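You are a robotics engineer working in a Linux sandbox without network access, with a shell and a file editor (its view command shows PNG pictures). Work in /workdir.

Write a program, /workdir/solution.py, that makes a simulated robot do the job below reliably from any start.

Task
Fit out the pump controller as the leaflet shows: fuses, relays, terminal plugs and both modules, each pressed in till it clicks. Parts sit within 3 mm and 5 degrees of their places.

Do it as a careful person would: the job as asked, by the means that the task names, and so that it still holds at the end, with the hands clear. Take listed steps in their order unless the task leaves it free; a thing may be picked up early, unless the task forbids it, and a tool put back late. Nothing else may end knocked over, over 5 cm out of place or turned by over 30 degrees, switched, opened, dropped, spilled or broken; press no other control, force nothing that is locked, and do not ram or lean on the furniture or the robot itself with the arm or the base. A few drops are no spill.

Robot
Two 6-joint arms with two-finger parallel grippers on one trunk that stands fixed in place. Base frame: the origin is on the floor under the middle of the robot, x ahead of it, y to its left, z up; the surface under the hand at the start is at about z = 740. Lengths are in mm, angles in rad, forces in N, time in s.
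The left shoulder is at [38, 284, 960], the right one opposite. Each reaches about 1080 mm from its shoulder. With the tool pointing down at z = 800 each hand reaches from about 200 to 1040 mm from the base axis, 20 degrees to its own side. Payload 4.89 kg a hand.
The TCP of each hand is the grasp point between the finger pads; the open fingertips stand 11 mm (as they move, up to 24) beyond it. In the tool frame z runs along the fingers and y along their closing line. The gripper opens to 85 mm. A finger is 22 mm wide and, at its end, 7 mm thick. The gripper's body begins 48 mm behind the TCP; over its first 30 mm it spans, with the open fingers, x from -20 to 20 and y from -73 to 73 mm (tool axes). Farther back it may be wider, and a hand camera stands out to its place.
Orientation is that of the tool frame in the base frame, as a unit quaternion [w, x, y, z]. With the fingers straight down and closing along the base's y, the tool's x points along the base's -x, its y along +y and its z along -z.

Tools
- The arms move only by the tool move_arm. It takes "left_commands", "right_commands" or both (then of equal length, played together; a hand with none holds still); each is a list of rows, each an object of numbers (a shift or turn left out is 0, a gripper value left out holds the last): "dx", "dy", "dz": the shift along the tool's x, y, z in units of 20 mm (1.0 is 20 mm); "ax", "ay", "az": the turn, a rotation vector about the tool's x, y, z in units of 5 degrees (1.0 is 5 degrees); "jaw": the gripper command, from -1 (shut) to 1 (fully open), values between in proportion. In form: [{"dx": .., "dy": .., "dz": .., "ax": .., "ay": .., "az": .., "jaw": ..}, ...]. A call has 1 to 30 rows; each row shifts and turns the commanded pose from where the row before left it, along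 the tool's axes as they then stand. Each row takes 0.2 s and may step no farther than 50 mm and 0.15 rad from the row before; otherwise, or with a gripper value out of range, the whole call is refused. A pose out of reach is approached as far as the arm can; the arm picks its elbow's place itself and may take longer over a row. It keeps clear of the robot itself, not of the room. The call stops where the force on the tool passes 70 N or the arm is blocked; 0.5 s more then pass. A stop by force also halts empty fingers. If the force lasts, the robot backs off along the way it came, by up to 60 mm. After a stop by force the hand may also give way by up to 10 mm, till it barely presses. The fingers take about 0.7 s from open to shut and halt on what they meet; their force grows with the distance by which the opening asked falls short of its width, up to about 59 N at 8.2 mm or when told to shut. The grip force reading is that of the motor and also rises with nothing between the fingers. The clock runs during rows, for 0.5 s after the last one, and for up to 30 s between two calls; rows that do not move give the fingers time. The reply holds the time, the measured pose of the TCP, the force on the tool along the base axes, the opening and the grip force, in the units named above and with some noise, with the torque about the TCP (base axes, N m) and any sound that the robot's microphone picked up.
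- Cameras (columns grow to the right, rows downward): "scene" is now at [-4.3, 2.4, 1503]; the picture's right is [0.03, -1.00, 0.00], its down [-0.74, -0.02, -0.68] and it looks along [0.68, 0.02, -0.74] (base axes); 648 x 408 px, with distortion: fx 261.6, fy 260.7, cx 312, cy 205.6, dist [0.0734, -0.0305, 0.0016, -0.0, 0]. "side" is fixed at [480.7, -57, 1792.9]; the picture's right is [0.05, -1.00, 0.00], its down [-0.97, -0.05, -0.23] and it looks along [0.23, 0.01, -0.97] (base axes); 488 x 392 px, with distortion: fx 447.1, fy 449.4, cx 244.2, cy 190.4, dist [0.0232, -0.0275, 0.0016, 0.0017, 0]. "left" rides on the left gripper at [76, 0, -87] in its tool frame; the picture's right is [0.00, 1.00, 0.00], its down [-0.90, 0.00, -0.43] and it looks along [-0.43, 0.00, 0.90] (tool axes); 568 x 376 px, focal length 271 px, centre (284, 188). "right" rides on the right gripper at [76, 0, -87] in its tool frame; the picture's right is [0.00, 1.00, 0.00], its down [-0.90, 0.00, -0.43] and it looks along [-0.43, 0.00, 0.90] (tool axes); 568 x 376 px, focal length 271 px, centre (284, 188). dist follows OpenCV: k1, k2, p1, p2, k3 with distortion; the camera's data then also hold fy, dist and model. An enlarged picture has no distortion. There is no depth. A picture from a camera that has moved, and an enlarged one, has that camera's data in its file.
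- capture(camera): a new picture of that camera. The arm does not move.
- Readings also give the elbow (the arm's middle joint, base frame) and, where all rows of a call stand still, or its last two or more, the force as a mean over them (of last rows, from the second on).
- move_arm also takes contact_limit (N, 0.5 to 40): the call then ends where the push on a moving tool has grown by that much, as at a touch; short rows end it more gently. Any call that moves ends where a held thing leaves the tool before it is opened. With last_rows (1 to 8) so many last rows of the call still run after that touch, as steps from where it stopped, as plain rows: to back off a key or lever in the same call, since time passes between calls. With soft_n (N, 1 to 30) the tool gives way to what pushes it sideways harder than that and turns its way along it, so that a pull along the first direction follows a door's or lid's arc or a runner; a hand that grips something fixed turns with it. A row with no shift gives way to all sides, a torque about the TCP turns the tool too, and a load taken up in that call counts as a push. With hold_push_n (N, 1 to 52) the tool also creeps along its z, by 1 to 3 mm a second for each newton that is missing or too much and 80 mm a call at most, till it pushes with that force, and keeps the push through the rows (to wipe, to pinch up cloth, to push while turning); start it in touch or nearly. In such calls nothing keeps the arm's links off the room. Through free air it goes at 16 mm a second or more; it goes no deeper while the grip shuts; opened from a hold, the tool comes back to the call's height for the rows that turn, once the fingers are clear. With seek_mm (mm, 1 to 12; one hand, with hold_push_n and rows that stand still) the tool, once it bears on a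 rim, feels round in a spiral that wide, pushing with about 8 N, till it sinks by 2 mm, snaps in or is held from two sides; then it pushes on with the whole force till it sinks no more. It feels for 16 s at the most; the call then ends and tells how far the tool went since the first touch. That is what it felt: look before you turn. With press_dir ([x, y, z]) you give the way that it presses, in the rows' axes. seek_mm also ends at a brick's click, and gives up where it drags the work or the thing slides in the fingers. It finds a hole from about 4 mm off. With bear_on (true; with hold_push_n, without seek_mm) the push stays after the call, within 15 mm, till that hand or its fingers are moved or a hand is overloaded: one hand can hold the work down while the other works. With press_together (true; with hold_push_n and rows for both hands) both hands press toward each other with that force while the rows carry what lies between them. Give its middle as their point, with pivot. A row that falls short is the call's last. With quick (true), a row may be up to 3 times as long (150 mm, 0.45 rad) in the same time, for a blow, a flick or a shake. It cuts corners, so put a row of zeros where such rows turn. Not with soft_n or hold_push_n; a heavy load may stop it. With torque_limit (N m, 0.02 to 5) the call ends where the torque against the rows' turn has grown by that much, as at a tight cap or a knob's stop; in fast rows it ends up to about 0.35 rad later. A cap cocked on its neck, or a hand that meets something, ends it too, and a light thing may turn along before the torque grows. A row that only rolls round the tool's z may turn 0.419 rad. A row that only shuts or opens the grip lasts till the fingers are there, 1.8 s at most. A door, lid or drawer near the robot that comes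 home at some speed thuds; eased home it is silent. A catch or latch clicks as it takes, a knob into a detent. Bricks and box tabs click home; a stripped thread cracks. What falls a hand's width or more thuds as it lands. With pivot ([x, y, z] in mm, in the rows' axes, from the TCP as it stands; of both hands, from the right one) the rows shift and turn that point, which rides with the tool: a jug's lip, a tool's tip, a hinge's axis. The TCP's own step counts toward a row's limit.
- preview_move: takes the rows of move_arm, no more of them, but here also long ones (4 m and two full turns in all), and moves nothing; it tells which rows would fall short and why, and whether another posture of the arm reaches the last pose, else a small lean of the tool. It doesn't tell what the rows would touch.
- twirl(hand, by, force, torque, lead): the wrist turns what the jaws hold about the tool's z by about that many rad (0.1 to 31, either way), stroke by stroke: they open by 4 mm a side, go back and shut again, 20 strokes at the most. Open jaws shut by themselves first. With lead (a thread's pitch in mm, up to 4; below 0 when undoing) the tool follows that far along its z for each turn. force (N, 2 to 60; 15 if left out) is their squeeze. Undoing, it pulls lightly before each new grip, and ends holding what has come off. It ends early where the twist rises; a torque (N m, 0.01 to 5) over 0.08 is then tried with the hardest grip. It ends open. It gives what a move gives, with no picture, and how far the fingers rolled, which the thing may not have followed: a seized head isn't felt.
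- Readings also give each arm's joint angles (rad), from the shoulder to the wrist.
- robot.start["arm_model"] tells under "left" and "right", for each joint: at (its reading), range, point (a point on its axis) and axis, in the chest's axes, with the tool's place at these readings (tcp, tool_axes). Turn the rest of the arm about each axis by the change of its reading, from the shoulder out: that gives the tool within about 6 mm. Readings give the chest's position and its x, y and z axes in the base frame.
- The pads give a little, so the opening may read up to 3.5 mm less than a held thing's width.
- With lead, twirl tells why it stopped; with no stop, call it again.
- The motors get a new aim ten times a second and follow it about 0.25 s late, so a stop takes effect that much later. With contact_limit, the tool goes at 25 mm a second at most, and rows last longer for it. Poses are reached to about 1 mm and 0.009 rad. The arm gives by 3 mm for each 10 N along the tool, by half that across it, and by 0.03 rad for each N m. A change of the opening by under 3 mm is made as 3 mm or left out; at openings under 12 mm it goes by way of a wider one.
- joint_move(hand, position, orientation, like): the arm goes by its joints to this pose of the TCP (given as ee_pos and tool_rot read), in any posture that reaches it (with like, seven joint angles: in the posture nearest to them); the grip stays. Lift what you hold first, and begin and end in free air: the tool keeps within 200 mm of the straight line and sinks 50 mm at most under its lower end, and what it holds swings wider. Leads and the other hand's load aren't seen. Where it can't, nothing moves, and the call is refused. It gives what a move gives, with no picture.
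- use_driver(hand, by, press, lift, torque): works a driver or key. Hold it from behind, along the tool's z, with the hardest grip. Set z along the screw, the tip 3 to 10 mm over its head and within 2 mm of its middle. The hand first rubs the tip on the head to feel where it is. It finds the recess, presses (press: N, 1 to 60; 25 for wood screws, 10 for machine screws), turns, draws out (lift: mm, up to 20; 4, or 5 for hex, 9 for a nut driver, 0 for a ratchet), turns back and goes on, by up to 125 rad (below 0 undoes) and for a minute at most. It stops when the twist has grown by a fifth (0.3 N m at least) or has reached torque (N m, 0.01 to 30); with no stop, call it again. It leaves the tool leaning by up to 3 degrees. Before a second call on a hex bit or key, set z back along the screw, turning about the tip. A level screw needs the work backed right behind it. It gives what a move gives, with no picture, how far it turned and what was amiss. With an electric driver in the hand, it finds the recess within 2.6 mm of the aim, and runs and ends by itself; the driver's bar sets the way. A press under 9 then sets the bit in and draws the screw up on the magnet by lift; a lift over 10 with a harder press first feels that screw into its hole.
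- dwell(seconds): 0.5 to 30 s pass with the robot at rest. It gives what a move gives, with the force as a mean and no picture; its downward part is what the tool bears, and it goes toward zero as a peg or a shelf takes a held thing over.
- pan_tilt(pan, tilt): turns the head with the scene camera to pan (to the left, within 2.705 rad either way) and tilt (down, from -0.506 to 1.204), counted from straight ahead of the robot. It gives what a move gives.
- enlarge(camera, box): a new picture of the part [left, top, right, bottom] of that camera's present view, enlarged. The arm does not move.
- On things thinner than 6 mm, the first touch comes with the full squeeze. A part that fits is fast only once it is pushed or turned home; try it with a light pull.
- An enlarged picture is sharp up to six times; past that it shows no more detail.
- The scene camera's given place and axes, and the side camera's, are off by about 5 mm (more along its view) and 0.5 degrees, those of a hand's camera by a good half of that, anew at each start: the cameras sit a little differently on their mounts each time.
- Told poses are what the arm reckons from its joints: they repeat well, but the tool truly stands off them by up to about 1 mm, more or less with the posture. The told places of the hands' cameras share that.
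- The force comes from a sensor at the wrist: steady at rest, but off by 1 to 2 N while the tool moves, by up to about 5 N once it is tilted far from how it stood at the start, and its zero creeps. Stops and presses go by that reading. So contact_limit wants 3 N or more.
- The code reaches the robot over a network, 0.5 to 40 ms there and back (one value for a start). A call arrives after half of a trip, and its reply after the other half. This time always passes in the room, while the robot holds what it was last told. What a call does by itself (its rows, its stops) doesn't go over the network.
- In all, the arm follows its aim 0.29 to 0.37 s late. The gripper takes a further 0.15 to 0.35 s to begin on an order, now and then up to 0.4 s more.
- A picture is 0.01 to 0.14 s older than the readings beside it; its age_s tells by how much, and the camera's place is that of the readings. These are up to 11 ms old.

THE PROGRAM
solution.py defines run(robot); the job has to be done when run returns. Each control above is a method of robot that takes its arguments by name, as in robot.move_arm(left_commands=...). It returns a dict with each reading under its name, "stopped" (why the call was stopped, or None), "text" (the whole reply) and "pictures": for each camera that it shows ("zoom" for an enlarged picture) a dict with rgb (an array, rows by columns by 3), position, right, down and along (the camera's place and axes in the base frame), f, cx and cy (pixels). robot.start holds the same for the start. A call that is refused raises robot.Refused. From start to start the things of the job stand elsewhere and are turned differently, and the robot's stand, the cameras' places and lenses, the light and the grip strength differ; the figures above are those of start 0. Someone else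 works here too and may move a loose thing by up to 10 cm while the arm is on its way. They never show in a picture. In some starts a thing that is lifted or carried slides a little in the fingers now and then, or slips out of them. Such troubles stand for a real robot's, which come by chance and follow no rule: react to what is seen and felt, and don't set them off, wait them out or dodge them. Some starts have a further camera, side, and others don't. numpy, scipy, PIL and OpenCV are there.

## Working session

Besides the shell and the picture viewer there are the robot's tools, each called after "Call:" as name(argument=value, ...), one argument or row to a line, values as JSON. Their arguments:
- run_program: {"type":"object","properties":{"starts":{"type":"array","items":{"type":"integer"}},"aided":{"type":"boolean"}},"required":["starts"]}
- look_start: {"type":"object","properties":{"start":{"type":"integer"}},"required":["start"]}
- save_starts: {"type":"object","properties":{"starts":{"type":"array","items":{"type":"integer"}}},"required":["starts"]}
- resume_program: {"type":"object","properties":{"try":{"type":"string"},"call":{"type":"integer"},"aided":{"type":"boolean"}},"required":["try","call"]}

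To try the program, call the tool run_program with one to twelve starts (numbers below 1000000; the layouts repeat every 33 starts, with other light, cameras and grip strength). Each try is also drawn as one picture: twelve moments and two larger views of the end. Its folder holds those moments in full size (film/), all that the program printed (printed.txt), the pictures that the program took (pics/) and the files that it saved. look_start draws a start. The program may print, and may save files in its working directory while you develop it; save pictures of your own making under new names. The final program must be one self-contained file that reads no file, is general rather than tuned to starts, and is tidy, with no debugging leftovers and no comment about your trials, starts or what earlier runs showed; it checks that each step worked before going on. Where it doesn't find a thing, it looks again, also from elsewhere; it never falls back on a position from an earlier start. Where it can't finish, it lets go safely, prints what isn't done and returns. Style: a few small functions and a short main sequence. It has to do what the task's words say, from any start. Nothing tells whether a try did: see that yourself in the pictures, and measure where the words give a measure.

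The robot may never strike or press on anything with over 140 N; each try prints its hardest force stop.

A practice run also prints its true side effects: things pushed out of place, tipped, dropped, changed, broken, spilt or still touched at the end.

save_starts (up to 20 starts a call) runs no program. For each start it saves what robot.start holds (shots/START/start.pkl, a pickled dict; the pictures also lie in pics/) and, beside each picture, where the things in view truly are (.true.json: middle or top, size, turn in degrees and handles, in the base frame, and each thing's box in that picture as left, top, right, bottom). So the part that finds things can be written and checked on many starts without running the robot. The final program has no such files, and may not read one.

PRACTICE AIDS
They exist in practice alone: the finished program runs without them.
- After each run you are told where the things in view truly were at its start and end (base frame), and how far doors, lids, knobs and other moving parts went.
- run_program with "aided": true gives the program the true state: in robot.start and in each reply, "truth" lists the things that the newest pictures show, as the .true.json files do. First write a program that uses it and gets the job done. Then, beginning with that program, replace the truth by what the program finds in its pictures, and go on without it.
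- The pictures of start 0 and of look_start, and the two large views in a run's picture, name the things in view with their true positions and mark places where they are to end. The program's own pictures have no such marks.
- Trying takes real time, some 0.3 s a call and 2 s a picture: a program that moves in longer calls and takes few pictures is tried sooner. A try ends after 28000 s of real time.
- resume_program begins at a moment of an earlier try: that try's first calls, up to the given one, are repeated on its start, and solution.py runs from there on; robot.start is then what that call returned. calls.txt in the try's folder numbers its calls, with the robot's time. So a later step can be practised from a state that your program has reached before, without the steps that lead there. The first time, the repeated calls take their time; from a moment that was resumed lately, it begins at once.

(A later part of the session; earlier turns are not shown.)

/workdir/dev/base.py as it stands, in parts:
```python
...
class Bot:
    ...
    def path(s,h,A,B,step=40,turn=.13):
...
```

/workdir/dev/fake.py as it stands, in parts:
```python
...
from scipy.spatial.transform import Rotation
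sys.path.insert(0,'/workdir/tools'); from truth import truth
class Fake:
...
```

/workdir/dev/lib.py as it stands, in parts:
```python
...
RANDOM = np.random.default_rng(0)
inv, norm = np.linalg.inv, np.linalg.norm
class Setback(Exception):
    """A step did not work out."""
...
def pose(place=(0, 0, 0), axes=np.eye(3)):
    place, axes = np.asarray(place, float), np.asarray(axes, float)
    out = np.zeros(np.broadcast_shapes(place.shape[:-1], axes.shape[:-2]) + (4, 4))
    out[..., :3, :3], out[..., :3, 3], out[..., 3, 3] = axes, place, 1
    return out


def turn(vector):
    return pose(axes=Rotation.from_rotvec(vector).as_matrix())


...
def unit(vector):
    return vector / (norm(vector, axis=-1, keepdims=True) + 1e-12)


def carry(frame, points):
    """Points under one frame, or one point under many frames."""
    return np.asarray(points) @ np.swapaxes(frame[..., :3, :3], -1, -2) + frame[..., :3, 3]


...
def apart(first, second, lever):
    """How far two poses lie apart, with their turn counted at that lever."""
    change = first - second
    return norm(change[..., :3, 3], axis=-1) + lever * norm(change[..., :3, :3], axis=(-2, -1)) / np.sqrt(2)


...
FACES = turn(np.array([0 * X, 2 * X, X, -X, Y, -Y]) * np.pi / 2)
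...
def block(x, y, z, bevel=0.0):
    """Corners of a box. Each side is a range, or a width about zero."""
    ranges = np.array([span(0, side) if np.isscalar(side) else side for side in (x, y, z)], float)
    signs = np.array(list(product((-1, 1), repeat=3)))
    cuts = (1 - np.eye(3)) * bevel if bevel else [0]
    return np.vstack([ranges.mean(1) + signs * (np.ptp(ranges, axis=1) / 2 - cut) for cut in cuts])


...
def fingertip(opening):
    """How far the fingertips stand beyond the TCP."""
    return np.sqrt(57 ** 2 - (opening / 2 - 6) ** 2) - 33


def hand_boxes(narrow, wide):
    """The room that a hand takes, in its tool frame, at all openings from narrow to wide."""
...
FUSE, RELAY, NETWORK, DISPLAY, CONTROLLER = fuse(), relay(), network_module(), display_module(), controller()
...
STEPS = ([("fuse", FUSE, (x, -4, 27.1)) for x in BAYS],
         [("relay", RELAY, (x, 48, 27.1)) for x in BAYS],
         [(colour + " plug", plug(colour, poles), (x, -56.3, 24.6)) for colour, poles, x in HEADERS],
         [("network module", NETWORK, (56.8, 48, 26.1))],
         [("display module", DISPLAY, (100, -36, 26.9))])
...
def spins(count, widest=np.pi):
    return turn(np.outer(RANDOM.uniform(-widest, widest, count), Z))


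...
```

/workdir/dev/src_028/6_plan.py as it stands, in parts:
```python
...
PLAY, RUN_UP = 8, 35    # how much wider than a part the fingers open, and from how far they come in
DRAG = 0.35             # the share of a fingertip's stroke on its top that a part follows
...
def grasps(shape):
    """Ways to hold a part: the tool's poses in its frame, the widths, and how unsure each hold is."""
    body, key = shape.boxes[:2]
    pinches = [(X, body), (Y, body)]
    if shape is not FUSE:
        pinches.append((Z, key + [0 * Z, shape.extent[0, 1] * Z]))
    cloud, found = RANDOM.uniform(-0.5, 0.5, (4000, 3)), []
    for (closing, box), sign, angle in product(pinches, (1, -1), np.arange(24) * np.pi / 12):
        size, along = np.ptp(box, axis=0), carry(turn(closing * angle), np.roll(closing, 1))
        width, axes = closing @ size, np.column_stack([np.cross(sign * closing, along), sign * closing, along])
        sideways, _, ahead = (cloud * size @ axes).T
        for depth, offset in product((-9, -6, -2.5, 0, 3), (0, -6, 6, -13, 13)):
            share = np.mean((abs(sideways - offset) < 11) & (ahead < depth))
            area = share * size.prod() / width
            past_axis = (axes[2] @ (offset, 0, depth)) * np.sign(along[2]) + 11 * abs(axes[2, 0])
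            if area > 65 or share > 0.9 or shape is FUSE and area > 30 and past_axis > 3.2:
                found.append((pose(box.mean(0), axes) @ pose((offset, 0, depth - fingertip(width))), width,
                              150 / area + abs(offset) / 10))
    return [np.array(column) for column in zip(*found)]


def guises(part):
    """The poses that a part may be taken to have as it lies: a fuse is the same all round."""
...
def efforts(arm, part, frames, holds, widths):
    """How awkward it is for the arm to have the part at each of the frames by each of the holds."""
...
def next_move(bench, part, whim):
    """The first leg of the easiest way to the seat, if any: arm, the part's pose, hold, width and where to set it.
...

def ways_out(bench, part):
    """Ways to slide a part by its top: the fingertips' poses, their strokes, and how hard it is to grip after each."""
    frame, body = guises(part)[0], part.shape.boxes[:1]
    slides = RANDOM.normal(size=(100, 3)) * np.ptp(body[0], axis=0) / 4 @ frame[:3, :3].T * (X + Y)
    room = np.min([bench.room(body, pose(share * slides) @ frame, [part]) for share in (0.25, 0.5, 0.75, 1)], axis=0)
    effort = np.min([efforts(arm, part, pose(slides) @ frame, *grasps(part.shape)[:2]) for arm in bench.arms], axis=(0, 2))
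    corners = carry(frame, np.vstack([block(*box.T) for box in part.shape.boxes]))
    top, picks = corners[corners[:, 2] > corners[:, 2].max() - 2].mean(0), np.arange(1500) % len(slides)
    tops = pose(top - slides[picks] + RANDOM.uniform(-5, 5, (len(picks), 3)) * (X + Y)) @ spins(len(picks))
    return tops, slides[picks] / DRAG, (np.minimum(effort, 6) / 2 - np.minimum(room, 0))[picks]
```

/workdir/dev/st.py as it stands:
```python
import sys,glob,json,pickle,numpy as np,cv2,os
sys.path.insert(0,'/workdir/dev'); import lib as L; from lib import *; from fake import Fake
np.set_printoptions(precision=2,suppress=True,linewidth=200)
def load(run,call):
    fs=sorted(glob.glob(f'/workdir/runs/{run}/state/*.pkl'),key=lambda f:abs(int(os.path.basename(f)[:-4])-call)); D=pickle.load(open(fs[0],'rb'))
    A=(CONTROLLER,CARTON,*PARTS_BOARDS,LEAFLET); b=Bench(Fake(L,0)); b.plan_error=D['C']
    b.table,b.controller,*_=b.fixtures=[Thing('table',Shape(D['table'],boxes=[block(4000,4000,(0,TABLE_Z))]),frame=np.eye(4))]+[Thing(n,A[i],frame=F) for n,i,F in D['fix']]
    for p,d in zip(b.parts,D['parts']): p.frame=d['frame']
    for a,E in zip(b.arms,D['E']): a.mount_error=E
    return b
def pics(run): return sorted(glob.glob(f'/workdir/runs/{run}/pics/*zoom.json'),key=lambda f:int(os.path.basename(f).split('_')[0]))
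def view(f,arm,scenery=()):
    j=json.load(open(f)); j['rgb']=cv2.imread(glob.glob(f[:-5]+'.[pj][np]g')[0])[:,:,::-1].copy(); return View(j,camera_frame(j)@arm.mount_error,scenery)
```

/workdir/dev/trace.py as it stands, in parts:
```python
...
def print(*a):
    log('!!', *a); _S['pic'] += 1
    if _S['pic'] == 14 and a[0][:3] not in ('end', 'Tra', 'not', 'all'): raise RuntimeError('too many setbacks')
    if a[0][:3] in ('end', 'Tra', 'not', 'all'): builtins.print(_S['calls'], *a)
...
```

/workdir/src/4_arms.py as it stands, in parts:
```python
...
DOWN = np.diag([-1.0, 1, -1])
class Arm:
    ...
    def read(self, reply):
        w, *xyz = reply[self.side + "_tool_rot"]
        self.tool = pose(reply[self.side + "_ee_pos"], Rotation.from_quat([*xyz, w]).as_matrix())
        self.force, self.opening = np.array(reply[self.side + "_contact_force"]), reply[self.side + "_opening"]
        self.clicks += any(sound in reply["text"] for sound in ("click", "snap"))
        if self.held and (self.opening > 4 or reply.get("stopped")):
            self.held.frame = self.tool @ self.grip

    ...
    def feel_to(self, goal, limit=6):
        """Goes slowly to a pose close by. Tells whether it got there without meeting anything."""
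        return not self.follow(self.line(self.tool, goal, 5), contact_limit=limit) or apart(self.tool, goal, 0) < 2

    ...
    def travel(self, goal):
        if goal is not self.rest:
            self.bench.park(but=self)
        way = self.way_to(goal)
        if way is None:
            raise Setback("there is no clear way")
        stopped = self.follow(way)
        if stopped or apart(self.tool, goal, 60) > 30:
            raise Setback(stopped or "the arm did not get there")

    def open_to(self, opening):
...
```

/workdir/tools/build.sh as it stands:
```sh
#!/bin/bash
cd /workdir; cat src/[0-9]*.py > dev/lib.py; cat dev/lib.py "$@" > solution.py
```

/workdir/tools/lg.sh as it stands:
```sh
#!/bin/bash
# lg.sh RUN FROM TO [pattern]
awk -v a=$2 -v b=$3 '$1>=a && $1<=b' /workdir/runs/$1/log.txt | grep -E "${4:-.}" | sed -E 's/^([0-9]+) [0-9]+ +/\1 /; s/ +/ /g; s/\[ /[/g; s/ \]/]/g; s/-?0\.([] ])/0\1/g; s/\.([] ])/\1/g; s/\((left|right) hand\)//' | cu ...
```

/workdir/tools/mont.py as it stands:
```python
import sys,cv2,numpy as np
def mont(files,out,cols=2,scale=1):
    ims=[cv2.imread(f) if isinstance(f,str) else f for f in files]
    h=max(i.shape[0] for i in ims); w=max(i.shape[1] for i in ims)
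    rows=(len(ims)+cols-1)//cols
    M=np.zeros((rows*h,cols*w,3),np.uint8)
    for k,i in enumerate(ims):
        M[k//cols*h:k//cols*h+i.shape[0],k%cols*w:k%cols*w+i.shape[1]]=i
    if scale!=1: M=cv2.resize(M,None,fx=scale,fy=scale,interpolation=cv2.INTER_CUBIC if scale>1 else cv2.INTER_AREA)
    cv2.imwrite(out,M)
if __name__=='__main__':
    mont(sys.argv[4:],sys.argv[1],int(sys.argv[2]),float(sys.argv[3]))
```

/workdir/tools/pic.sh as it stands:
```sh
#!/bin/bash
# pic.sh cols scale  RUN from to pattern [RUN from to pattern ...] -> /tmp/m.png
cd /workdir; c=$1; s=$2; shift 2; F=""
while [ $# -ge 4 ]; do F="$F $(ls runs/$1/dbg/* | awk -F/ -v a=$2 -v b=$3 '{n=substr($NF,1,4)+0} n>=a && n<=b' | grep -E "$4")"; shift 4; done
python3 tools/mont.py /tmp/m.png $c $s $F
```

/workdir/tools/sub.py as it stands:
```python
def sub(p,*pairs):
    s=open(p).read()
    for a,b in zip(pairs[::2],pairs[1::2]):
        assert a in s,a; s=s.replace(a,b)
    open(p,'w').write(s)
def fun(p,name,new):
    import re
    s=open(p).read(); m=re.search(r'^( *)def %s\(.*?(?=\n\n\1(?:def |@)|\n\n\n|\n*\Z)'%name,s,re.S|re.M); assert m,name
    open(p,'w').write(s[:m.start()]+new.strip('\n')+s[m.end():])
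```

```bash
cd /workdir && python3 - <<'E'
import sys; sys.path.insert(0,'/workdir/tools')
from sub import *
sub('/workdir/src/6_plan.py',"""        sideways, _, ahead = (cloud * size @ axes).T
""","""        (sideways, _, ahead), thin = (cloud * size @ axes).T, axes[size.argmin()]
""","""            past_axis = (axes[2] @ (offset, 0, depth)) * np.sign(along[2]) + 11 * abs(axes[2, 0])
            if area > 65 or share > 0.9 or shape is FUSE and area > 30 and past_axis > 3.2:
""","""            bite = thin @ (offset, 0, depth) * np.sign(thin[2]) + 11 * abs(thin[0])    # how far the pads pass the middle
            if area > 65 or share > 0.9 or size.min() < 6 and area > 30 and bite > 2.95:
""")
fun('/workdir/src/6_plan.py','ways_out','''
def ways_out(bench, part):
    """Ways to slide a part by its top: the fingertips' poses, their strokes, and how hard it is to grip after each."""
    frame, body = guises(part)[0], part.shape.boxes[:1]
    slides = RANDOM.normal(size=(100, 3)) * np.ptp(body[0], axis=0) / 4 @ frame[:3, :3].T * (X + Y)
    room = np.min([bench.room(body, pose(share * slides) @ frame, [part]) for share in (0.25, 0.5, 0.75, 1)], axis=0)
    effort = np.min([efforts(arm, part, pose(slides) @ frame, *grasps(part.shape)[:2]) for arm in bench.arms], axis=(0, 2))
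    costs = np.minimum(effort, 7 + slides[:, 0] / 10) / 2 - np.minimum(room, 0)
    corners = carry(frame, np.vstack([block(*box.T) for box in part.shape.boxes]))
    top, picks = corners[corners[:, 2] > corners[:, 2].max() - 2].mean(0), np.arange(3000) % len(slides)
    leans = RANDOM.choice((0, 0, -1, 1), (len(picks), 1))    # leaning on a fingertip's edge, the hand reaches farther
    tops = pose(top - slides[picks] + RANDOM.uniform(-5, 5, (len(picks), 3)) * (X + Y)) @ spins(len(picks))
    return tops @ turn(0.4 * leans * X) @ pose(7 * leans * Y), slides[picks] / DRAG, costs[picks] + abs(leans[:, 0])
''')
sub('/workdir/src/4_arms.py',"""        if stopped or apart(self.tool, goal, 60) > 30:
            raise Setback(stopped or "the arm did not get there")
""","""        if stopped:
            raise Setback(stopped)
        if apart(self.tool, goal, 60) > 30:
            self.feel_to(pose(50 * unit(self.rest[:3, 3] - self.tool[:3, 3])) @ self.tool)
            raise Setback("the arm did not get there")
""")
E
tools/build.sh dev/trace.py; cat > /tmp/t10.py <<'E'
import sys,importlib.util; sys.path.insert(0,'/workdir/dev')
from st import *
import glob
ns={}; exec(''.join(open(f).read() for f in sorted(glob.glob('/workdir/dev/src_028/[0-9]*.py'))),ns)
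for step,old in zip(STEPS,ns['STEPS']):
  for (n,s,_),(_,so,_) in list(zip(step,old))[:3 if 'plug' in step[0][0] else 1]:
    def keys(g): return {(round(w),round(np.degrees(np.arccos(min(1,abs(H[np.ptp(s.boxes[0 if abs(H[2,1])<.5 else 1],axis=0).argmin(),2]))))),round(float((inv(H)[:3,:3]@(H[:3,3]-s.middle))[0])),round(float((inv(H)[:3,:3]@(H[:3,3]-s.middle))[2]+fingertip(w)),1)) for H,w,r in zip(*g)}
    a,o=keys(grasps(s)),keys(ns['grasps'](so)); print(n,len(grasps(s)[0]),len(ns['grasps'](so)[0]),'new',sorted(a-o)[:30])
E
python3 /tmp/t10.py
cat > dev/tcover.py <<'E'
import sys; sys.path.insert(0,'/workdir/dev')
from st import *
b=load('028_start83',741)
for p in b.parts: p.frame=None
b.fixtures=[t for t in b.fixtures if t.name in('table','leaflet')]
for i in (0,3,6,8,9,10):
  part=b.parts[i]; holds,widths,risks=grasps(part.shape)
  for k,face in enumerate(FACES[:1 if i==0 else 6]):
    c=carry(face,np.vstack([block(*box.T) for box in part.shape.boxes])-part.shape.middle); h=-c[:,2].min()
    out=[]
    for x,y in ((950,0),(990,0),(1000,-100)):
        s=''
        for yaw in np.radians(np.arange(0,180,15)):
            part.frame=pose((x,y,740.3+h))@turn(Z*yaw)@face@pose(-part.shape.middle)
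            e=min((efforts(a,part,guises(part)[::5],holds,widths)+risks).min() for a in b.arms); s+='-' if np.isinf(e) else str(min(9,int(e)))
        out.append(s)
    print(part.name,k,'h %.0f'%h,*out)
  part.frame=None
E
python3 dev/tcover.py
```

```text
fuse 800 792 new []
relay 2734 2734 new []
green plug 1530 1530 new []
orange plug 1878 1878 new []
blue plug 2106 2106 new []
network module 2334 2158 new [(45, 0, -6, 2.9), (45, 0, -6, 3.1), (45, 0, 0, 2.9), (45, 0, 0, 3.1), (45, 0, 6, 2.9), (45, 0, 6, 3.1), (45, 15, -6, 3.0), (45, 15, 0, 3.0), (45, 15, 6, 3.0), (45, 30, -6, 0.0), (45, 30, -6, 3.0), (45, 30, 0, 3.0), (45, 30, 6, 0.0), (45, 30, 6, 3.0), (45, 45, -6, 0.0), (45, 45, -6, 3.0), (45, 45, 0, 3.0), (45, 45, 6, 0.0), (45, 45, 6, 3.0), (45, 60, -6, 0.0), (45, 60, -6, 3.0), (45, 60, 0, 0.0), (45, 60, 0, 3.0), (45, 60, 6, 0.0), (45, 60, 6, 3.0), (45, 75, -6, 0.0), (45, 75, -6, 3.0), (45, 75, 0, 0.0), (45, 75, 0, 3.0), (45, 75, 6, 0.0)]
display module 2170 1846 new [(23, 0, -13, -9.0), (23, 0, -13, 15.0), (23, 0, 13, -9.0), (23, 0, 13, 15.0), (23, 15, -16, 11.6), (23, 15, -16, 14.6), (23, 15, -10, -11.6), (23, 15, -10, -8.6), (23, 15, -9, 11.6), (23, 15, -3, -11.6), (23, 15, 3, -11.6), (23, 15, 9, 11.6), (23, 15, 10, -11.6), (23, 15, 10, -8.6), (23, 15, 16, 11.6), (23, 15, 16, 14.6), (23, 30, -19, 7.9), (23, 30, -19, 10.4), (23, 30, -19, 13.4), (23, 30, -12, -7.4), (23, 30, -12, 7.9), (23, 30, -12, 10.4), (23, 30, -7, -12.9), (23, 30, -7, -10.4), (23, 30, -7, -7.4), (23, 30, -6, -12.9), (23, 30, -6, -10.4), (23, 30, -6, 7.9), (23, 30, -6, 10.4), (23, 30, 0, -12.9)]
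fuse 0 h 5 544455655444 555566--6555 555556---655
relay 0 h 22 111111111111 111111111111 111111111111
relay 1 h 22 111111111111 111111111111 111111111111
relay 2 h 11 111111111111 112211111122 112211111122
relay 3 h 11 111100100111 112111111112 112211111112
relay 4 h 14 111111111100 111121111111 111111111111
relay 5 h 14 100111111111 111111111111 111111111211
green plug 0 h 13 111111111111 111111111111 111111111111
green plug 1 h 12 111111211111 111122222111 111122222211
green plug 2 h 8 222222222222 222222222322 222222222222
green plug 3 h 8 322211211222 333222222223 333322222223
green plug 4 h 11 111111211111 111122221111 111112222211
green plug 5 h 11 111111211111 111112222111 111112222211
blue plug 0 h 13 111111111111 111111111111 111111111111
blue plug 1 h 12 111111211111 111122222111 111112222211
blue plug 2 h 8 222222222222 222232223222 222232222222
blue plug 3 h 8 222211211222 222322222232 222322222222
blue plug 4 h 19 111111111100 111111111111 111111111111
blue plug 5 h 19 100111111111 111111111111 111111111111
network module 0 h 22 000000100000 000111111110 000111111110
network module 1 h 22 111111111111 111111111111 111111111111
network module 2 h 9 211111111111 6676221123-7 667-221122-7
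network module 3 h 9 211111111111 667321111237 667321111237
network module 4 h 23 000000100000 001111421000 001111444100
network module 5 h 23 000000100000 000011431110 000001444110
display module 0 h 12 111111111111 111121111211 111121111211
display module 1 h 12 222222222222 222232222322 222232222322
display module 2 h 19 211111111111 222221111222 222221111232
display module 3 h 19 211100100111 444211111123 444211111123
display module 4 h 28 111111111100 111122221111 111112222111
display module 5 h 28 100111111111 111112222111 111112222211
```

```bash
cd /workdir && python3 - <<'E'
import sys; sys.path.insert(0,'/workdir/tools')
from sub import *
sub('/workdir/src/6_plan.py',"""        (sideways, _, ahead), thin = (cloud * size @ axes).T, axes[size.argmin()]
""","""        (sideways, _, ahead), thin = (cloud * size @ axes).T, axes[size.argmin()]
        on_line = shape is FUSE or shape is NETWORK and closing is Z    # such holds need the pads well past that line
""","""11 * abs(thin[0])    # how far the pads pass the middle
            if area > 65 or share > 0.9 or size.min() < 6 and area""","""11 * abs(thin[0])
            if area > 65 or share > 0.9 or on_line and area""")
E
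tools/build.sh dev/trace.py; ls runs/028_start83/state | sort -n | tail -19 | tr '\n' ' '; cat > /tmp/t8.py <<'E'
import sys,time; sys.path.insert(0,'/workdir/dev')
from st import *
for call in (686,705,741,778):
    b=load('028_start83',call); part=b.parts[9]; t=time.time(); m=next_move(b,part,0)
    if m is None: print(call,'NONE')
    else:
        arm,F,H,w,stop=m; T=F@H; loc=inv(H)[:3,:3]@(H[:3,3]-part.shape.middle)
        print(call,part.middle,arm.side,'w',w,'tilt %.0f'%np.degrees(np.arccos(-T[2,2])),'off %.0f depth %.1f'%(loc[0],fingertip(w)+loc[2]),'room',arm.room(T[None],hand_boxes(w,w+PLAY),part),'%.1fs'%(time.time()-t))
    t=time.time(); tops,slides,costs=ways_out(b,part); tools=tops@pose(fingertip(0)*Z,DOWN)
    stages=[pose(o)@tools for o in (28*Z,0*Z,slides/2,slides)]
    ease=np.array([np.min([arm.room(s,hand_boxes(0,0),part) for s in stages],axis=0,initial=3)-costs for arm in b.arms]); s,k=np.unravel_index(ease.argmax(),ease.shape)
    print('   drag',s,ease.max(),costs[k],slides[k],tools[k,:3,2],'%.1fs'%(time.time()-t))
E
python3 /tmp/t8.py
```

```text
623.pkl 649.pkl 684.pkl 705.pkl 715.pkl 741.pkl 751.pkl 778.pkl 789.pkl 799.pkl 810.pkl 820.pkl 831.pkl 841.pkl 852.pkl 862.pkl 873.pkl 883.pkl 894.pkl 686 [ 949.75 -212.18  755.29] right w 44.55 tilt 33 off -0 depth 3.0 room [2.45] 3.8s
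   drag 1 2.8830203755561716 0.11697962444382844 [26.8  -0.91 -0.  ] [ 0.  0. -1.] 0.7s
705 [ 958.2  -194.34  749.44] right w 44.55 tilt 30 off 6 depth -0.0 room [0.96] 3.6s
   drag 1 1.7720865687071365 1.2279134312928635 [ -6.11 -64.81   0.  ] [ 0.25  0.3  -0.92] 0.6s
741 [ 959.24 -158.29  749.47] right w 44.55 tilt 30 off 6 depth -0.0 room [0.98] 3.6s
   drag 1 1.6660650842645146 1.3339349157354854 [ 0.48 -4.39 -0.  ] [ 0.17  0.35 -0.92] 0.4s
778 [ 973.64 -139.71  749.39] right w 44.55 tilt 30 off 6 depth -0.0 room [0.86] 3.4s
   drag 1 1.658369012982282 1.341630987017718 [  6.21 -12.67   0.  ] [ 0.39 -0.04 -0.92] 0.4s
```

```bash
cd /workdir && tools/build.sh dev/trace.py && python3 -m py_compile solution.py
```

```text
(no output)
```

Call:
run_program(
  starts=[91,116,62,64,65,33,39],
)

```text
start 91: the program ran to its end; ended at 1614 s after 922 calls; force stops 0; side effects: none; picture: runs/031_start91/film.png
truly, at the start (base frame, mm): pump controller middle [716.0, 70.0, 762.0], turned -156.0 degrees; pump relay middle [812.0, 386.0, 751.0], turned 127.0 degrees; pump fuse middle [866.0, 450.0, 745.0], turned 117.0 degrees; pump relay middle [933.0, 302.0, 751.0], turned 157.0 degrees; pump fuse middle [940.0, 228.0, 745.0], turned -98.0 degrees; pump relay middle [761.0, 283.0, 761.0], turned -98.0 degrees; pump fuse middle [597.0, 352.0, 755.0], turned -1.0 degrees; terminal plug middle [895.0, -270.0, 758.0], turned 118.0 degrees; terminal plug middle [703.0, -329.0, 748.0], turned -55.0 degrees; terminal plug middle [881.0, -215.0, 758.0], turned 109.0 degrees; network module middle [653.0, -188.0, 755.0], turned -36.0 degrees; display module middle [755.0, -235.0, 763.0], turned -132.0 degrees; parts board middle [684.0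, 350.0, 751.0], turned -98.0 degrees; stock carton middle [780.0, 580.0, 770.0], turned -87.0 degrees; parts board middle [792.0, -234.0, 751.0], turned -74.0 degrees; stock carton middle [950.0, 570.0, 770.0], turned -94.0 degrees
truly, at the end (base frame, mm): pump controller middle [717.0, 70.0, 762.0], turned -156.0 degrees; pump relay middle [745.0, 30.0, 781.0], turned -156.0 degrees; pump fuse middle [825.0, 123.0, 767.0], turned -156.0 degrees; pump relay middle [795.0, 53.0, 781.0], turned -156.0 degrees; pump fuse middle [774.0, 100.0, 767.0], turned 24.0 degrees; pump relay middle [846.0, 75.0, 781.0], turned -156.0 degrees; pump fuse middle [725.0, 78.0, 767.0], turned 24.0 degrees; terminal plug middle [803.0, 170.0, 769.0], turned -156.0 degrees; terminal plug middle [749.0, 146.0, 769.0], turned -156.0 degrees; terminal plug middle [686.0, 119.0, 769.0], turned -156.0 degrees; network module middle [684.0, 3.0, 780.0], turned -156.0 degrees; display module middle [611.0, 63.0, 769.0], turned -156.0 degrees; stock carton middle [780.0, 580.0, 770.0], turned -87.0 degrees; parts board middle [684.0, 350.0, 751.0], turned -98.0 degrees; stock carton middle [780.0, -480.0, 770.0], turned -92.0 degrees
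922 all parts are home
922 end sb=2 t=1614 cpu=177 mem=336

start 116: the program ran to its end; ended at 1438 s after 937 calls; force stops 0; side effects: none; picture: runs/031_start116/film.png
truly, at the start (base frame, mm): pump controller middle [813.0, 102.0, 762.0], turned -89.0 degrees; pump relay middle [698.0, 453.0, 761.0], turned 27.0 degrees; pump fuse middle [768.0, 504.0, 745.0], turned -96.0 degrees; pump relay middle [670.0, 121.0, 751.0], turned 40.0 degrees; pump fuse middle [812.0, 489.0, 745.0], turned -167.0 degrees; pump relay middle [948.0, 388.0, 751.0], turned 100.0 degrees; pump fuse middle [929.0, 500.0, 745.0], turned -55.0 degrees; terminal plug middle [657.0, -11.0, 748.0], turned 170.0 degrees; terminal plug middle [806.0, -296.0, 748.0], turned 157.0 degrees; terminal plug middle [742.0, -153.0, 758.0], turned -73.0 degrees; network module middle [949.0, -212.0, 755.0], turned 17.0 degrees; display module middle [652.0, -276.0, 751.0], turned 92.0 degrees; parts board middle [780.0, 369.0, 751.0], turned -92.0 degrees; parts board middle [834.0, -177.0, 751.0], turned -89.0 degrees; stock carton middle [780.0, 630.0, 770.0], turned -87.0 degrees; stock carton middle [780.0, -430.0, 770.0], turned -92.0 degrees
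truly, at the end (base frame, mm): pump controller middle [813.0, 102.0, 762.0], turned -89.0 degrees; pump relay middle [859.0, 223.0, 781.0], turned -89.0 degrees; pump fuse middle [808.0, 167.0, 767.0], turned -89.0 degrees; pump relay middle [860.0, 168.0, 781.0], turned -89.0 degrees; pump fuse middle [809.0, 112.0, 767.0], turned 91.0 degrees; pump relay middle [861.0, 113.0, 781.0], turned -89.0 degrees; pump fuse middle [807.0, 222.0, 767.0], turned -89.0 degrees; terminal plug middle [754.0, 221.0, 769.0], turned -89.0 degrees; terminal plug middle [756.0, 161.0, 769.0], turned -89.0 degrees; terminal plug middle [757.0, 93.0, 769.0], turned -89.0 degrees; network module middle [863.0, 46.0, 780.0], turned -89.0 degrees; display module middle [780.0, 1.0, 769.0], turned -88.0 degrees; stock carton middle [780.0, 630.0, 770.0], turned -87.0 degrees
937 all parts are home
937 end sb=0 t=1438 cpu=176 mem=337

start 62: the program ran to its end; ended at 1448 s after 931 calls; force stops 0; side effects: none; picture: runs/031_start62/film.png
truly, at the start (base frame, mm): pump controller middle [790.0, 100.0, 762.0], turned -90.0 degrees; pump relay middle [662.0, 399.0, 751.0], turned 147.0 degrees; pump fuse middle [916.0, 205.0, 745.0], turned 177.0 degrees; pump relay middle [941.0, 273.0, 751.0], turned 24.0 degrees; pump fuse middle [664.0, 232.0, 745.0], turned -53.0 degrees; pump relay middle [935.0, 322.0, 751.0], turned -98.0 degrees; pump fuse middle [847.0, 509.0, 745.0], turned 131.0 degrees; terminal plug middle [827.0, -320.0, 748.0], turned 78.0 degrees; terminal plug middle [898.0, -293.0, 748.0], turned -36.0 degrees; terminal plug middle [924.0, -73.0, 748.0], turned 107.0 degrees; network module middle [880.0, -167.0, 759.0], turned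 -148.0 degrees; display module middle [806.0, -99.0, 755.0], turned -2.0 degrees; parts board middle [800.0, -185.0, 751.0], turned -90.0 degrees; parts board middle [800.0, 385.0, 751.0], turned -90.0 degrees; stock carton middle [780.0, 630.0, 770.0], turned -87.0 degrees; stock carton middle [780.0, -430.0, 770.0], turned -92.0 degrees
truly, at the end (base frame, mm): pump controller middle [790.0, 100.0, 762.0], turned -90.0 degrees; pump relay middle [838.0, 110.0, 781.0], turned -90.0 degrees; pump fuse middle [786.0, 110.0, 767.0], turned -90.0 degrees; pump relay middle [838.0, 165.0, 781.0], turned -90.0 degrees; pump fuse middle [786.0, 165.0, 767.0], turned -90.0 degrees; pump relay middle [838.0, 220.0, 781.0], turned -90.0 degrees; pump fuse middle [786.0, 220.0, 767.0], turned 90.0 degrees; terminal plug middle [734.0, 220.0, 769.0], turned -90.0 degrees; terminal plug middle [734.0, 160.0, 769.0], turned -90.0 degrees; terminal plug middle [734.0, 92.0, 769.0], turned -90.0 degrees; network module middle [838.0, 43.0, 780.0], turned -90.0 degrees; display module middle [754.0, 0.0, 769.0], turned -90.0 degrees; stock carton middle [780.0, 630.0, 770.0], turned -87.0 degrees
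931 all parts are home
931 end sb=1 t=1448 cpu=181 mem=336

start 64: the program ran to its end; ended at 2019 s after 1320 calls; force stops 0; side effects: none; picture: runs/031_start64/film.png
truly, at the start (base frame, mm): pump controller middle [790.0, -50.0, 762.0], turned -90.0 degrees; pump relay middle [615.0, 241.0, 757.0], turned -68.0 degrees; pump fuse middle [922.0, 319.0, 745.0], turned 54.0 degrees; pump relay middle [925.0, 67.0, 751.0], turned 71.0 degrees; pump fuse middle [905.0, 134.0, 745.0], turned 11.0 degrees; pump relay middle [664.0, -10.0, 751.0], turned -97.0 degrees; pump fuse middle [754.0, 320.0, 755.0], turned 127.0 degrees; terminal plug middle [660.0, -71.0, 748.0], turned 14.0 degrees; terminal plug middle [945.0, -217.0, 748.0], turned 166.0 degrees; terminal plug middle [804.0, -363.0, 762.0], turned -153.0 degrees; network module middle [617.0, -316.0, 749.0], turned -53.0 degrees; display module middle [858.0, -441.0, 752.0], turned 13.0 degrees; parts board middle [736.0, 256.0, 751.0], turned -108.0 degrees; parts board middle [753.0, -359.0, 751.0], turned -78.0 degrees; stock carton middle [780.0, 480.0, 770.0], turned -87.0 degrees; stock carton middle [780.0, -580.0, 770.0], turned -92.0 degrees
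truly, at the end (base frame, mm): pump controller middle [790.0, -50.0, 762.0], turned -90.0 degrees; pump relay middle [838.0, 70.0, 781.0], turned -90.0 degrees; pump fuse middle [786.0, 70.0, 767.0], turned -90.0 degrees; pump relay middle [838.0, -40.0, 781.0], turned -90.0 degrees; pump fuse middle [786.0, -40.0, 767.0], turned -90.0 degrees; pump relay middle [838.0, 15.0, 781.0], turned -90.0 degrees; pump fuse middle [786.0, 15.0, 767.0], turned 90.0 degrees; terminal plug middle [734.0, 70.0, 769.0], turned -90.0 degrees; terminal plug middle [734.0, 10.0, 769.0], turned -90.0 degrees; terminal plug middle [734.0, -58.0, 769.0], turned -90.0 degrees; network module middle [838.0, -107.0, 780.0], turned -90.0 degrees; display module middle [754.0, -150.0, 769.0], turned -90.0 degrees; stock carton middle [780.0, -580.0, 770.0], turned -92.0 degrees; stock carton middle [780.0, 480.0, 770.0], turned -87.0 degrees
1320 all parts are home
1320 end sb=8 t=2019 cpu=261 mem=353

start 65: the program ran to its end; ended at 1610 s after 1014 calls; force stops 0; side effects: none; picture: runs/031_start65/film.png
truly, at the start (base frame, mm): pump controller middle [790.0, 100.0, 762.0], turned -90.0 degrees; pump relay middle [704.0, 512.0, 751.0], turned 9.0 degrees; pump fuse middle [828.0, 501.0, 745.0], turned -150.0 degrees; pump relay middle [658.0, 442.0, 751.0], turned 23.0 degrees; pump fuse middle [671.0, 160.0, 745.0], turned -52.0 degrees; pump relay middle [892.0, 486.0, 757.0], turned 154.0 degrees; pump fuse middle [932.0, 400.0, 745.0], turned 144.0 degrees; terminal plug middle [654.0, -118.0, 748.0], turned -10.0 degrees; terminal plug middle [687.0, -144.0, 749.0], turned 87.0 degrees; terminal plug middle [726.0, -312.0, 748.0], turned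 78.0 degrees; network module middle [924.0, -41.0, 749.0], turned 55.0 degrees; display module middle [914.0, -133.0, 753.0], turned 41.0 degrees; parts board middle [800.0, -185.0, 751.0], turned -90.0 degrees
truly, at the end (base frame, mm): pump controller middle [790.0, 100.0, 762.0], turned -90.0 degrees; pump relay middle [838.0, 220.0, 781.0], turned -90.0 degrees; pump fuse middle [786.0, 110.0, 767.0], turned -90.0 degrees; pump relay middle [838.0, 165.0, 782.0], turned -90.0 degrees; pump fuse middle [786.0, 165.0, 767.0], turned -90.0 degrees; pump relay middle [838.0, 110.0, 782.0], turned -90.0 degrees; pump fuse middle [786.0, 220.0, 767.0], turned 90.0 degrees; terminal plug middle [734.0, 220.0, 769.0], turned -90.0 degrees; terminal plug middle [734.0, 160.0, 769.0], turned -90.0 degrees; terminal plug middle [734.0, 92.0, 769.0], turned -90.0 degrees; network module middle [838.0, 43.0, 780.0], turned -90.0 degrees; display module middle [754.0, 0.0, 769.0], turned -90.0 degrees; stock carton middle [780.0, 630.0, 770.0], turned -87.0 degrees
1014 all parts are home
1014 end sb=2 t=1610 cpu=208 mem=362

start 33: the program ran to its end; ended at 1258 s after 776 calls; force stops 0; side effects: none; picture: runs/031_start33/film.png
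truly, at the start (base frame, mm): pump controller middle [653.0, -34.0, 762.0], turned 0.0 degrees; pump relay middle [713.0, 300.0, 761.0], turned -113.0 degrees; pump fuse middle [685.0, 120.0, 745.0], turned 85.0 degrees; pump relay middle [917.0, 3.0, 751.0], turned -7.0 degrees; pump fuse middle [746.0, 83.0, 745.0], turned 36.0 degrees; pump relay middle [832.0, 161.0, 751.0], turned -40.0 degrees; pump fuse middle [949.0, 225.0, 745.0], turned 101.0 degrees; terminal plug middle [850.0, -283.0, 758.0], turned -146.0 degrees; terminal plug middle [717.0, -162.0, 748.0], turned -36.0 degrees; terminal plug middle [679.0, -287.0, 748.0], turned 38.0 degrees; network module middle [898.0, -266.0, 759.0], turned -88.0 degrees; display module middle [846.0, -388.0, 753.0], turned 60.0 degrees; parts board middle [709.0, 310.0, 751.0], turned -99.0 degrees; parts board middle [800.0, -285.0, 751.0], turned -90.0 degrees; stock carton middle [780.0, -530.0, 770.0], turned -92.0 degrees
truly, at the end (base frame, mm): pump controller middle [570.0, -41.0, 762.0], turned 0.0 degrees; pump relay middle [450.0, 6.0, 781.0], turned 0.0 degrees; pump fuse middle [450.0, -46.0, 767.0], turned 0.0 degrees; pump relay middle [560.0, 7.0, 781.0], turned 0.0 degrees; pump fuse middle [560.0, -45.0, 767.0], turned 0.0 degrees; pump relay middle [505.0, 6.0, 781.0], turned 0.0 degrees; pump fuse middle [505.0, -46.0, 767.0], turned -180.0 degrees; terminal plug middle [450.0, -98.0, 769.0], turned 0.0 degrees; terminal plug middle [510.0, -98.0, 769.0], turned 0.0 degrees; terminal plug middle [578.0, -98.0, 769.0], turned 1.0 degrees; network module middle [627.0, 7.0, 780.0], turned 0.0 degrees; display module middle [670.0, -77.0, 769.0], turned 0.0 degrees; stock carton middle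 [780.0, -530.0, 770.0], turned -92.0 degrees; stock carton middle [780.0, 530.0, 770.0], turned -87.0 degrees
776 all parts are home
776 end sb=2 t=1258 cpu=153 mem=387

start 39: the program ran to its end; ended at 1611 s after 970 calls; force stops 0; side effects: none; picture: runs/031_start39/film.png
truly, at the start (base frame, mm): pump controller middle [840.0, 50.0, 762.0], turned -90.0 degrees; pump relay middle [716.0, 422.0, 751.0], turned -106.0 degrees; pump fuse middle [726.0, 169.0, 745.0], turned 47.0 degrees; pump relay middle [989.0, 92.0, 751.0], turned -131.0 degrees; pump fuse middle [773.0, 254.0, 745.0], turned -12.0 degrees; pump relay middle [972.0, 260.0, 751.0], turned 152.0 degrees; pump fuse middle [900.0, 267.0, 752.0], turned 74.0 degrees; terminal plug middle [964.0, -274.0, 748.0], turned 164.0 degrees; terminal plug middle [767.0, -207.0, 758.0], turned -99.0 degrees; terminal plug middle [937.0, -346.0, 748.0], turned -130.0 degrees; network module middle [661.0, -320.0, 755.0], turned -162.0 degrees; display module middle [652.0, -232.0, 759.0], turned -109.0 degrees; parts board middle [776.0, -266.0, 751.0], turned -90.0 degrees; parts board middle [868.0, 359.0, 751.0], turned -91.0 degrees; stock carton middle [830.0, -480.0, 770.0], turned -92.0 degrees
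truly, at the end (base frame, mm): pump controller middle [840.0, 50.0, 762.0], turned -90.0 degrees; pump relay middle [888.0, 115.0, 781.0], turned -90.0 degrees; pump fuse middle [836.0, 60.0, 767.0], turned -90.0 degrees; pump relay middle [888.0, 170.0, 781.0], turned -90.0 degrees; pump fuse middle [836.0, 115.0, 767.0], turned -90.0 degrees; pump relay middle [888.0, 60.0, 781.0], turned -90.0 degrees; pump fuse middle [836.0, 170.0, 767.0], turned -90.0 degrees; terminal plug middle [784.0, 170.0, 769.0], turned -90.0 degrees; terminal plug middle [784.0, 110.0, 769.0], turned -90.0 degrees; terminal plug middle [784.0, 42.0, 769.0], turned -90.0 degrees; network module middle [888.0, -7.0, 780.0], turned -90.0 degrees; display module middle [804.0, -50.0, 769.0], turned -90.0 degrees
970 all parts are home
970 end sb=1 t=1611 cpu=186 mem=336
```

```bash
cd /workdir; cp -r src dev/src_031; for s in 028_start59 028_start60 028_start61 028_start89 031_start91 031_start62 031_start64 031_start65 031_start33 031_start39; do echo "== $s: $(tools/lg.sh $s 0 3000 '!!' 70 | grep -v -E 'all parts|end sb' | tr '\n' ';')"; done; tools/lg.sh 031_start64 140 1320 'PLAN|!!|FIT' 95 | sed 's/ cpu.*//; s/True.*//'
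```

```text
== 028_start59: 137 !! fuse: it has moved;
== 028_start60: 732 !! network module: stopped in row 17 : the held thing left the too;
== 028_start61: 633 !! orange plug: it has slipped;779 !! network module: it has moved;
== 028_start89: 483 !! relay: stopped in row 26 : the held thing left the tool; the co;
== 031_start91: 474 !! relay: stopped in row 9 : the held thing left the tool; the com;525 !! relay: it did not come up with the fingers;
== 031_start62: 705 !! orange plug: it did not come up with the fingers;
== 031_start64: 149 !! fuse: it has moved;336 !! relay: stopped in row 7 : the held thing left the tool; the com;689 !! orange plug: it did not come up with the fingers;712 !! orange plug: it did not come up with the fingers;794 !! blue plug: it did not come up with the fingers;997 !! display module: stopped in row 16 : the held thing left the too;1219 !! display module: it is nowhere to be seen;1246 !! display module: stopped in row 27 : the held thing left the to;
== 031_start65: 461 !! relay: stopped in row 7 : the held thing left the tool; the com;481 !! relay: stopped in row 8 : the held thing left the tool; the com;
== 031_start33: 153 !! fuse: the socket is not where it was;593 !! blue plug: stopped in row 9 : the held thing left the tool; the;
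== 031_start39: 369 !! relay: stopped in row 21 : the held thing left the tool; the co;
146 PLAN fuse left w 10 [921.9 319.3 745.6] 0 > 0 seat
149 !! fuse: it has moved
158 PLAN fuse left w 10 [898.7 235.7 745.8] 0 > 0 seat
205 FIT fuse 
205 PLAN fuse left w 10 [754.1 320.6 755.3] 0 > 0 seat
252 FIT fuse 
252 PLAN fuse left w 10 [905.1 134.2 745.3] 0 > 0 seat
301 FIT fuse 
301 PLAN relay left w 28 [614.9 241.2 757.9] -42 > 60 [494.5 25 748]
326 PLAN relay left w 22 [494.9 25.4 762.9] 0 > 0 seat
336 !! relay: stopped in row 7 : the held thing left the tool; the commanded pose is now the me
347 PLAN relay right w 22 [540.7 48.6 754.6] -45 > 45 seat
398 FIT relay 
398 PLAN relay left w 28 [664.5 -10.6 751.7] 45 > -45 [494.5 0 748]
425 PLAN relay left w 22 [494.8 -0.6 762.9] 0 > 0 seat
504 FIT relay 
504 PLAN relay left w 28 [925.1 66.9 751.6] -15 > -15 [494.5 14 751]
526 PLAN relay left w 28 [494.7 -0.2 751.7] 45 > -45 [494.5 0 748]
549 PLAN relay left w 22 [495.1 -0.2 762.7] 0 > 0 seat
596 FIT relay 
596 PLAN green plug left w 23 [660.3 -71.4 748.8] -30 > 60 [544.5 0 748.5]
618 PLAN green plug left w 16 [544.5 -0.5 753.8] 0 > 0 seat
653 FIT green plug 
653 PLAN orange plug right w 26 [945.2 -216.4 749.3] -30 > 60 [548.9 0 755.2]
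677 PLAN orange plug right w 16 [544.6 -1.9 756.5] -45 > 45 seat
689 !! orange plug: it did not come up with the fingers
700 PLAN orange plug left w 30 [513.9 33.7 748.6] -44 > 45 seat
712 !! orange plug: it did not come up with the fingers
723 PLAN orange plug right w 16 [526 1 752.9] -45 > 45 [548.9 0 755.2]
747 PLAN orange plug right w 16 [545.1 0 756.1] -44 > 45 seat
784 FIT orange plug 
784 PLAN blue plug right w 38 [804 -362.9 761.9] -46 > 60 [544.5 0 748.5]
794 !! blue plug: it did not come up with the fingers
805 PLAN blue plug right w 38 [798.8 -364.4 761.7] 60 > -45 [544.5 0 748.5]
834 PLAN blue plug left w 38 [544.3 -27.5 748.8] -30 > 60 [544.5 0 748.5]
859 PLAN blue plug left w 16 [544.8 0.1 753.8] 0 > 0 seat
895 FIT blue plug 
895 PLAN network module right w 46 [617.2 -316.4 749.3] 45 > -45 [544.5 0 776]
919 PLAN network module left w 18 [544.6 0.6 761.8] 45 > -45 [554.6 10.1 763]
942 PLAN network module right w 18 [544.7 0.5 763.7] -45 > 45 seat
989 FIT network module 
989 PLAN display module right w 56 [858.1 -441 753.5] 2 > 0 seat
997 !! display module: stopped in row 16 : the held thing left the tool; the commanded pose is 
1219 !! display module: it is nowhere to be seen
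1235 PLAN display module right w 56 [769.6 -353.7 769.7] -33 > 60 [544.5 0 749.9]
1246 !! display module: stopped in row 27 : the held thing left the tool; the commanded pose is
1280 PLAN display module right w 38 [669.2 -82.3 752.3] 4 > 0 seat
1319 FIT display module 
1320 !! all parts are home
1320 !! end sb=8 t=2019
```

```bash
cd /workdir && for a in "031_start91 522 525" "031_start62 702 705" "031_start64 686 689" "031_start64 709 712" "031_start64 791 794"; do tools/lg.sh $a 'mv' 150; echo; done; tools/lg.sh 031_start64 995 1235 'find_part|take_plan|mv|FIND' 100 | awk '$2!="find_part" || $4>0.25' | head -60; tools/pic.sh 4 0.75 031_start64 1000 1012 'find' 031_start64 1225 1235 'find'
```

```text
523 mv r {} [490.9 -149.1 790.6] F [0.1 -0.4 0.2] op 22.0 
525 mv r {} [490.1 -149.3 839.7] F [0.5 -0.7 0] op 0.0 stopped in row 5 : the held thing left the tool

704 mv l {} [734.3 167.2 800.6] F [1.2 0.2 -0.4] op 16.5 
705 mv l {'contact_limit': 6} [734.3 167.3 801.5] F [-0.1 0.4 0.5] op 16.5 stopped in row 3 : TOUCH

687 mv r {} [519.7 -1.6 776.8] F [0.2 1.1 -2.1] op 16.3 
689 mv r {} [519.8 -2.3 827.5] F [1 0.9 -3.2] op 0.0 stopped in row 5 : the held thing left the tool

710 mv l {} [519.9 18.8 769.6] F [-2.7 -0.4 0.7] op 30.3 
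712 mv l {} [519.9 18.7 819.4] F [-2.6 -0.2 0.1] op 0.0 stopped in row 5 : the held thing left the tool

792 mv r {} [795.3 -345.4 776.9] F [3.4 -0.3 -1.8] op 38.1 
794 mv r {} [795 -345.6 825.9] F [3.2 -0.1 -2.1] op 26.9 stopped in row 5 : the held thing left the tool

997 mv r {} [763.4 -315.1 822] F [1.5 -0.3 -1.6] op 1.4 stopped in row 16 : the held thing left the 
998 mv r {} [763.4 -315.1 822.1] F [1.7 -0.6 -1.8] op 0.0 
1001 FIND display module
1025 take_plan
1071 find_part 1 0.35 [839.1 -204.1 799.9] up [0 0.3 -1]
1079 find_part 1 0.54 [729.4 -209.9 846] up [-0.3 0.1 -0.9]
1137 find_part 1 0.26 [780.5 10.5 748] up [1 0.2 0]
1190 find_part 1 0.33 [1042.7 35.5 779.5] up [-0.4 0.1 0.9]
1222 FIND display module
1231 find_part 1 0.53 [769.4 -353.6 774.8] up [-0.1 -1 -0.1]
1235 find_part 3 0.45 [769.6 -353.7 769.7] up [0 1 -0.1]
```

View /tmp/m.png

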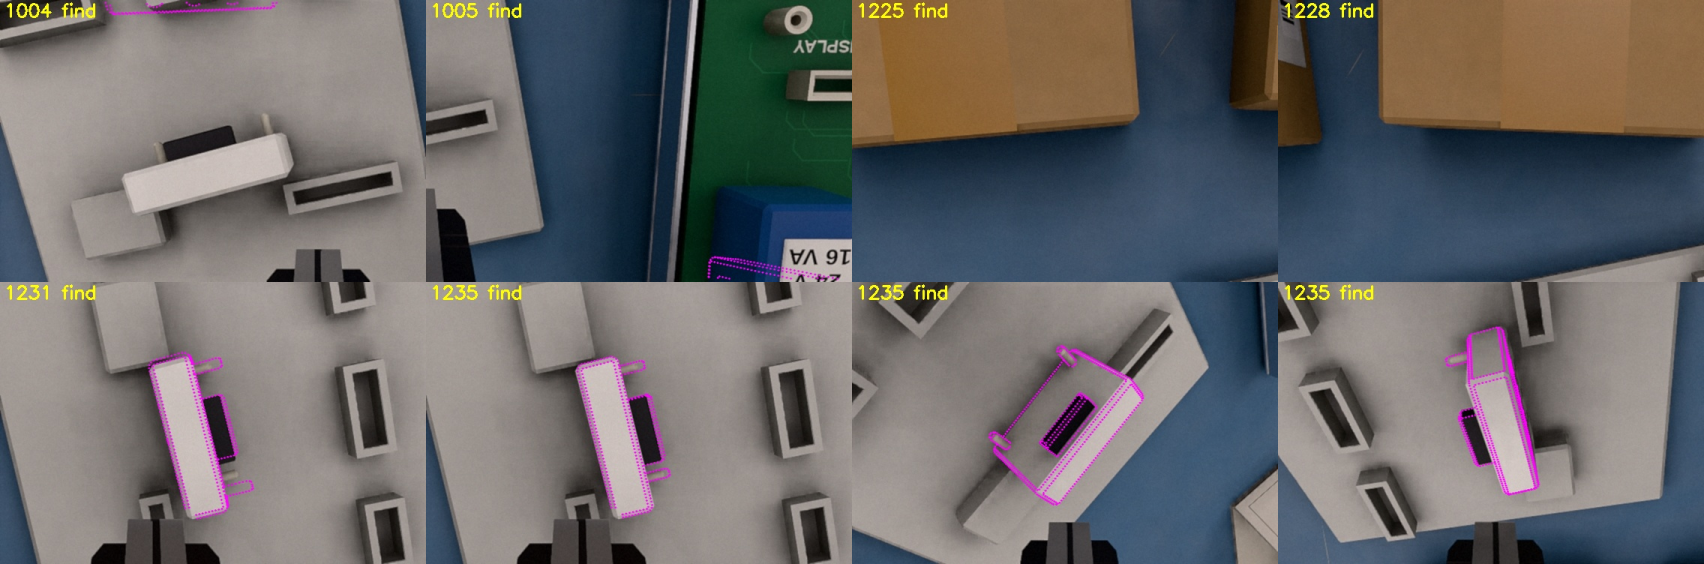

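```bash
cd /workdir && tools/lg.sh 031_start62 640 740 'PLAN|!!|FIT|bear|inspect|PRESS|find_part 3|grip|heard' 260; ls runs/031_start64/pics | tail -3; grep -n enlarge runs/031_start64/calls.txt | awk -F'[: ]+' '{n++} $2==1004 || $2==1003|| $2==1231 || $2==1235 {print n, $0}'; sed -n '1002,1005p' runs/031_start64/calls.txt
```

```text
654 bear 40 - lat [-0.1 -0.3] 8.3/2 7.6/4 6.9/6 6.8/8 6.5/12 6.5/15 6.4/16 5.6/20 5.2/21 4.0/21 2.6/24 2.5/27 2.1/27 2.0/31 2.0/35 1.6/37 1.5/40 1.4/44 1.2/6 end [-2.6 0.3] Flat [-0.5 -2.3] [0.3 -0.6] cop [2.5 -1.1] [8.6 1]
661 inspect 0.71 [0.2 -0.5 2.9 -10.2 -0.4 -0.1] off [1.1 4.2 11]
661 PRESS orange plug home tcp z 805.6
689 bear 56 - lat [-0.2 0.1] 5.9/5 5.8/7 5.8/10 5.8/12 5.7/16 5.7/18 5.6/22 5.6/24 5.6/28 5.5/30 5.5/32 5.5/36 5.4/38 5.4/42 5.4/43 5.5/47 5.5/49 5.4/53 5.4/55 5.4/59 6.0/4 end [0.1 0.1] Flat [-1.9 -3.3] [-0.3 2.1] cop [8.3 2.7] [11 4.1]
696 inspect 0.71 [0.6 1.6 -1.5 -10.4 -0.6 -0.1] off [1.3 4.5 10.4]
696 PLAN orange plug left w 16 [734.6 162.5 773.5] 10 > 0 seat cpu 151
705 !! orange plug: it did not come up with the fingers
718 find_part 3 0.65 [734.2 165 775.8] up [0.4 0 0.9]
718 PLAN orange plug left w 16 [734.2 165 775.8] 23 > 0 seat cpu 155
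730 grip 0.67 [0.7 -0.1 0.5] 0.70 [0.2 -0.1 1.2 0 1 0] 
732 grip 0.65 [0 0 0] 0.67 [-0.4 0 0.6 0 1 0] 
994_zoom.png
996_zoom.json
996_zoom.png
246 1003:1003 1634.0 s enlarge
247 1004:1004 1634.1 s enlarge
388 1231:1231 1897.8 s enlarge
390 1235:1235 1906.2 s enlarge
1002 1634.0 s move_arm
1003 1634.0 s enlarge
1004 1634.1 s enlarge
1005 1634.6 s enlarge
```

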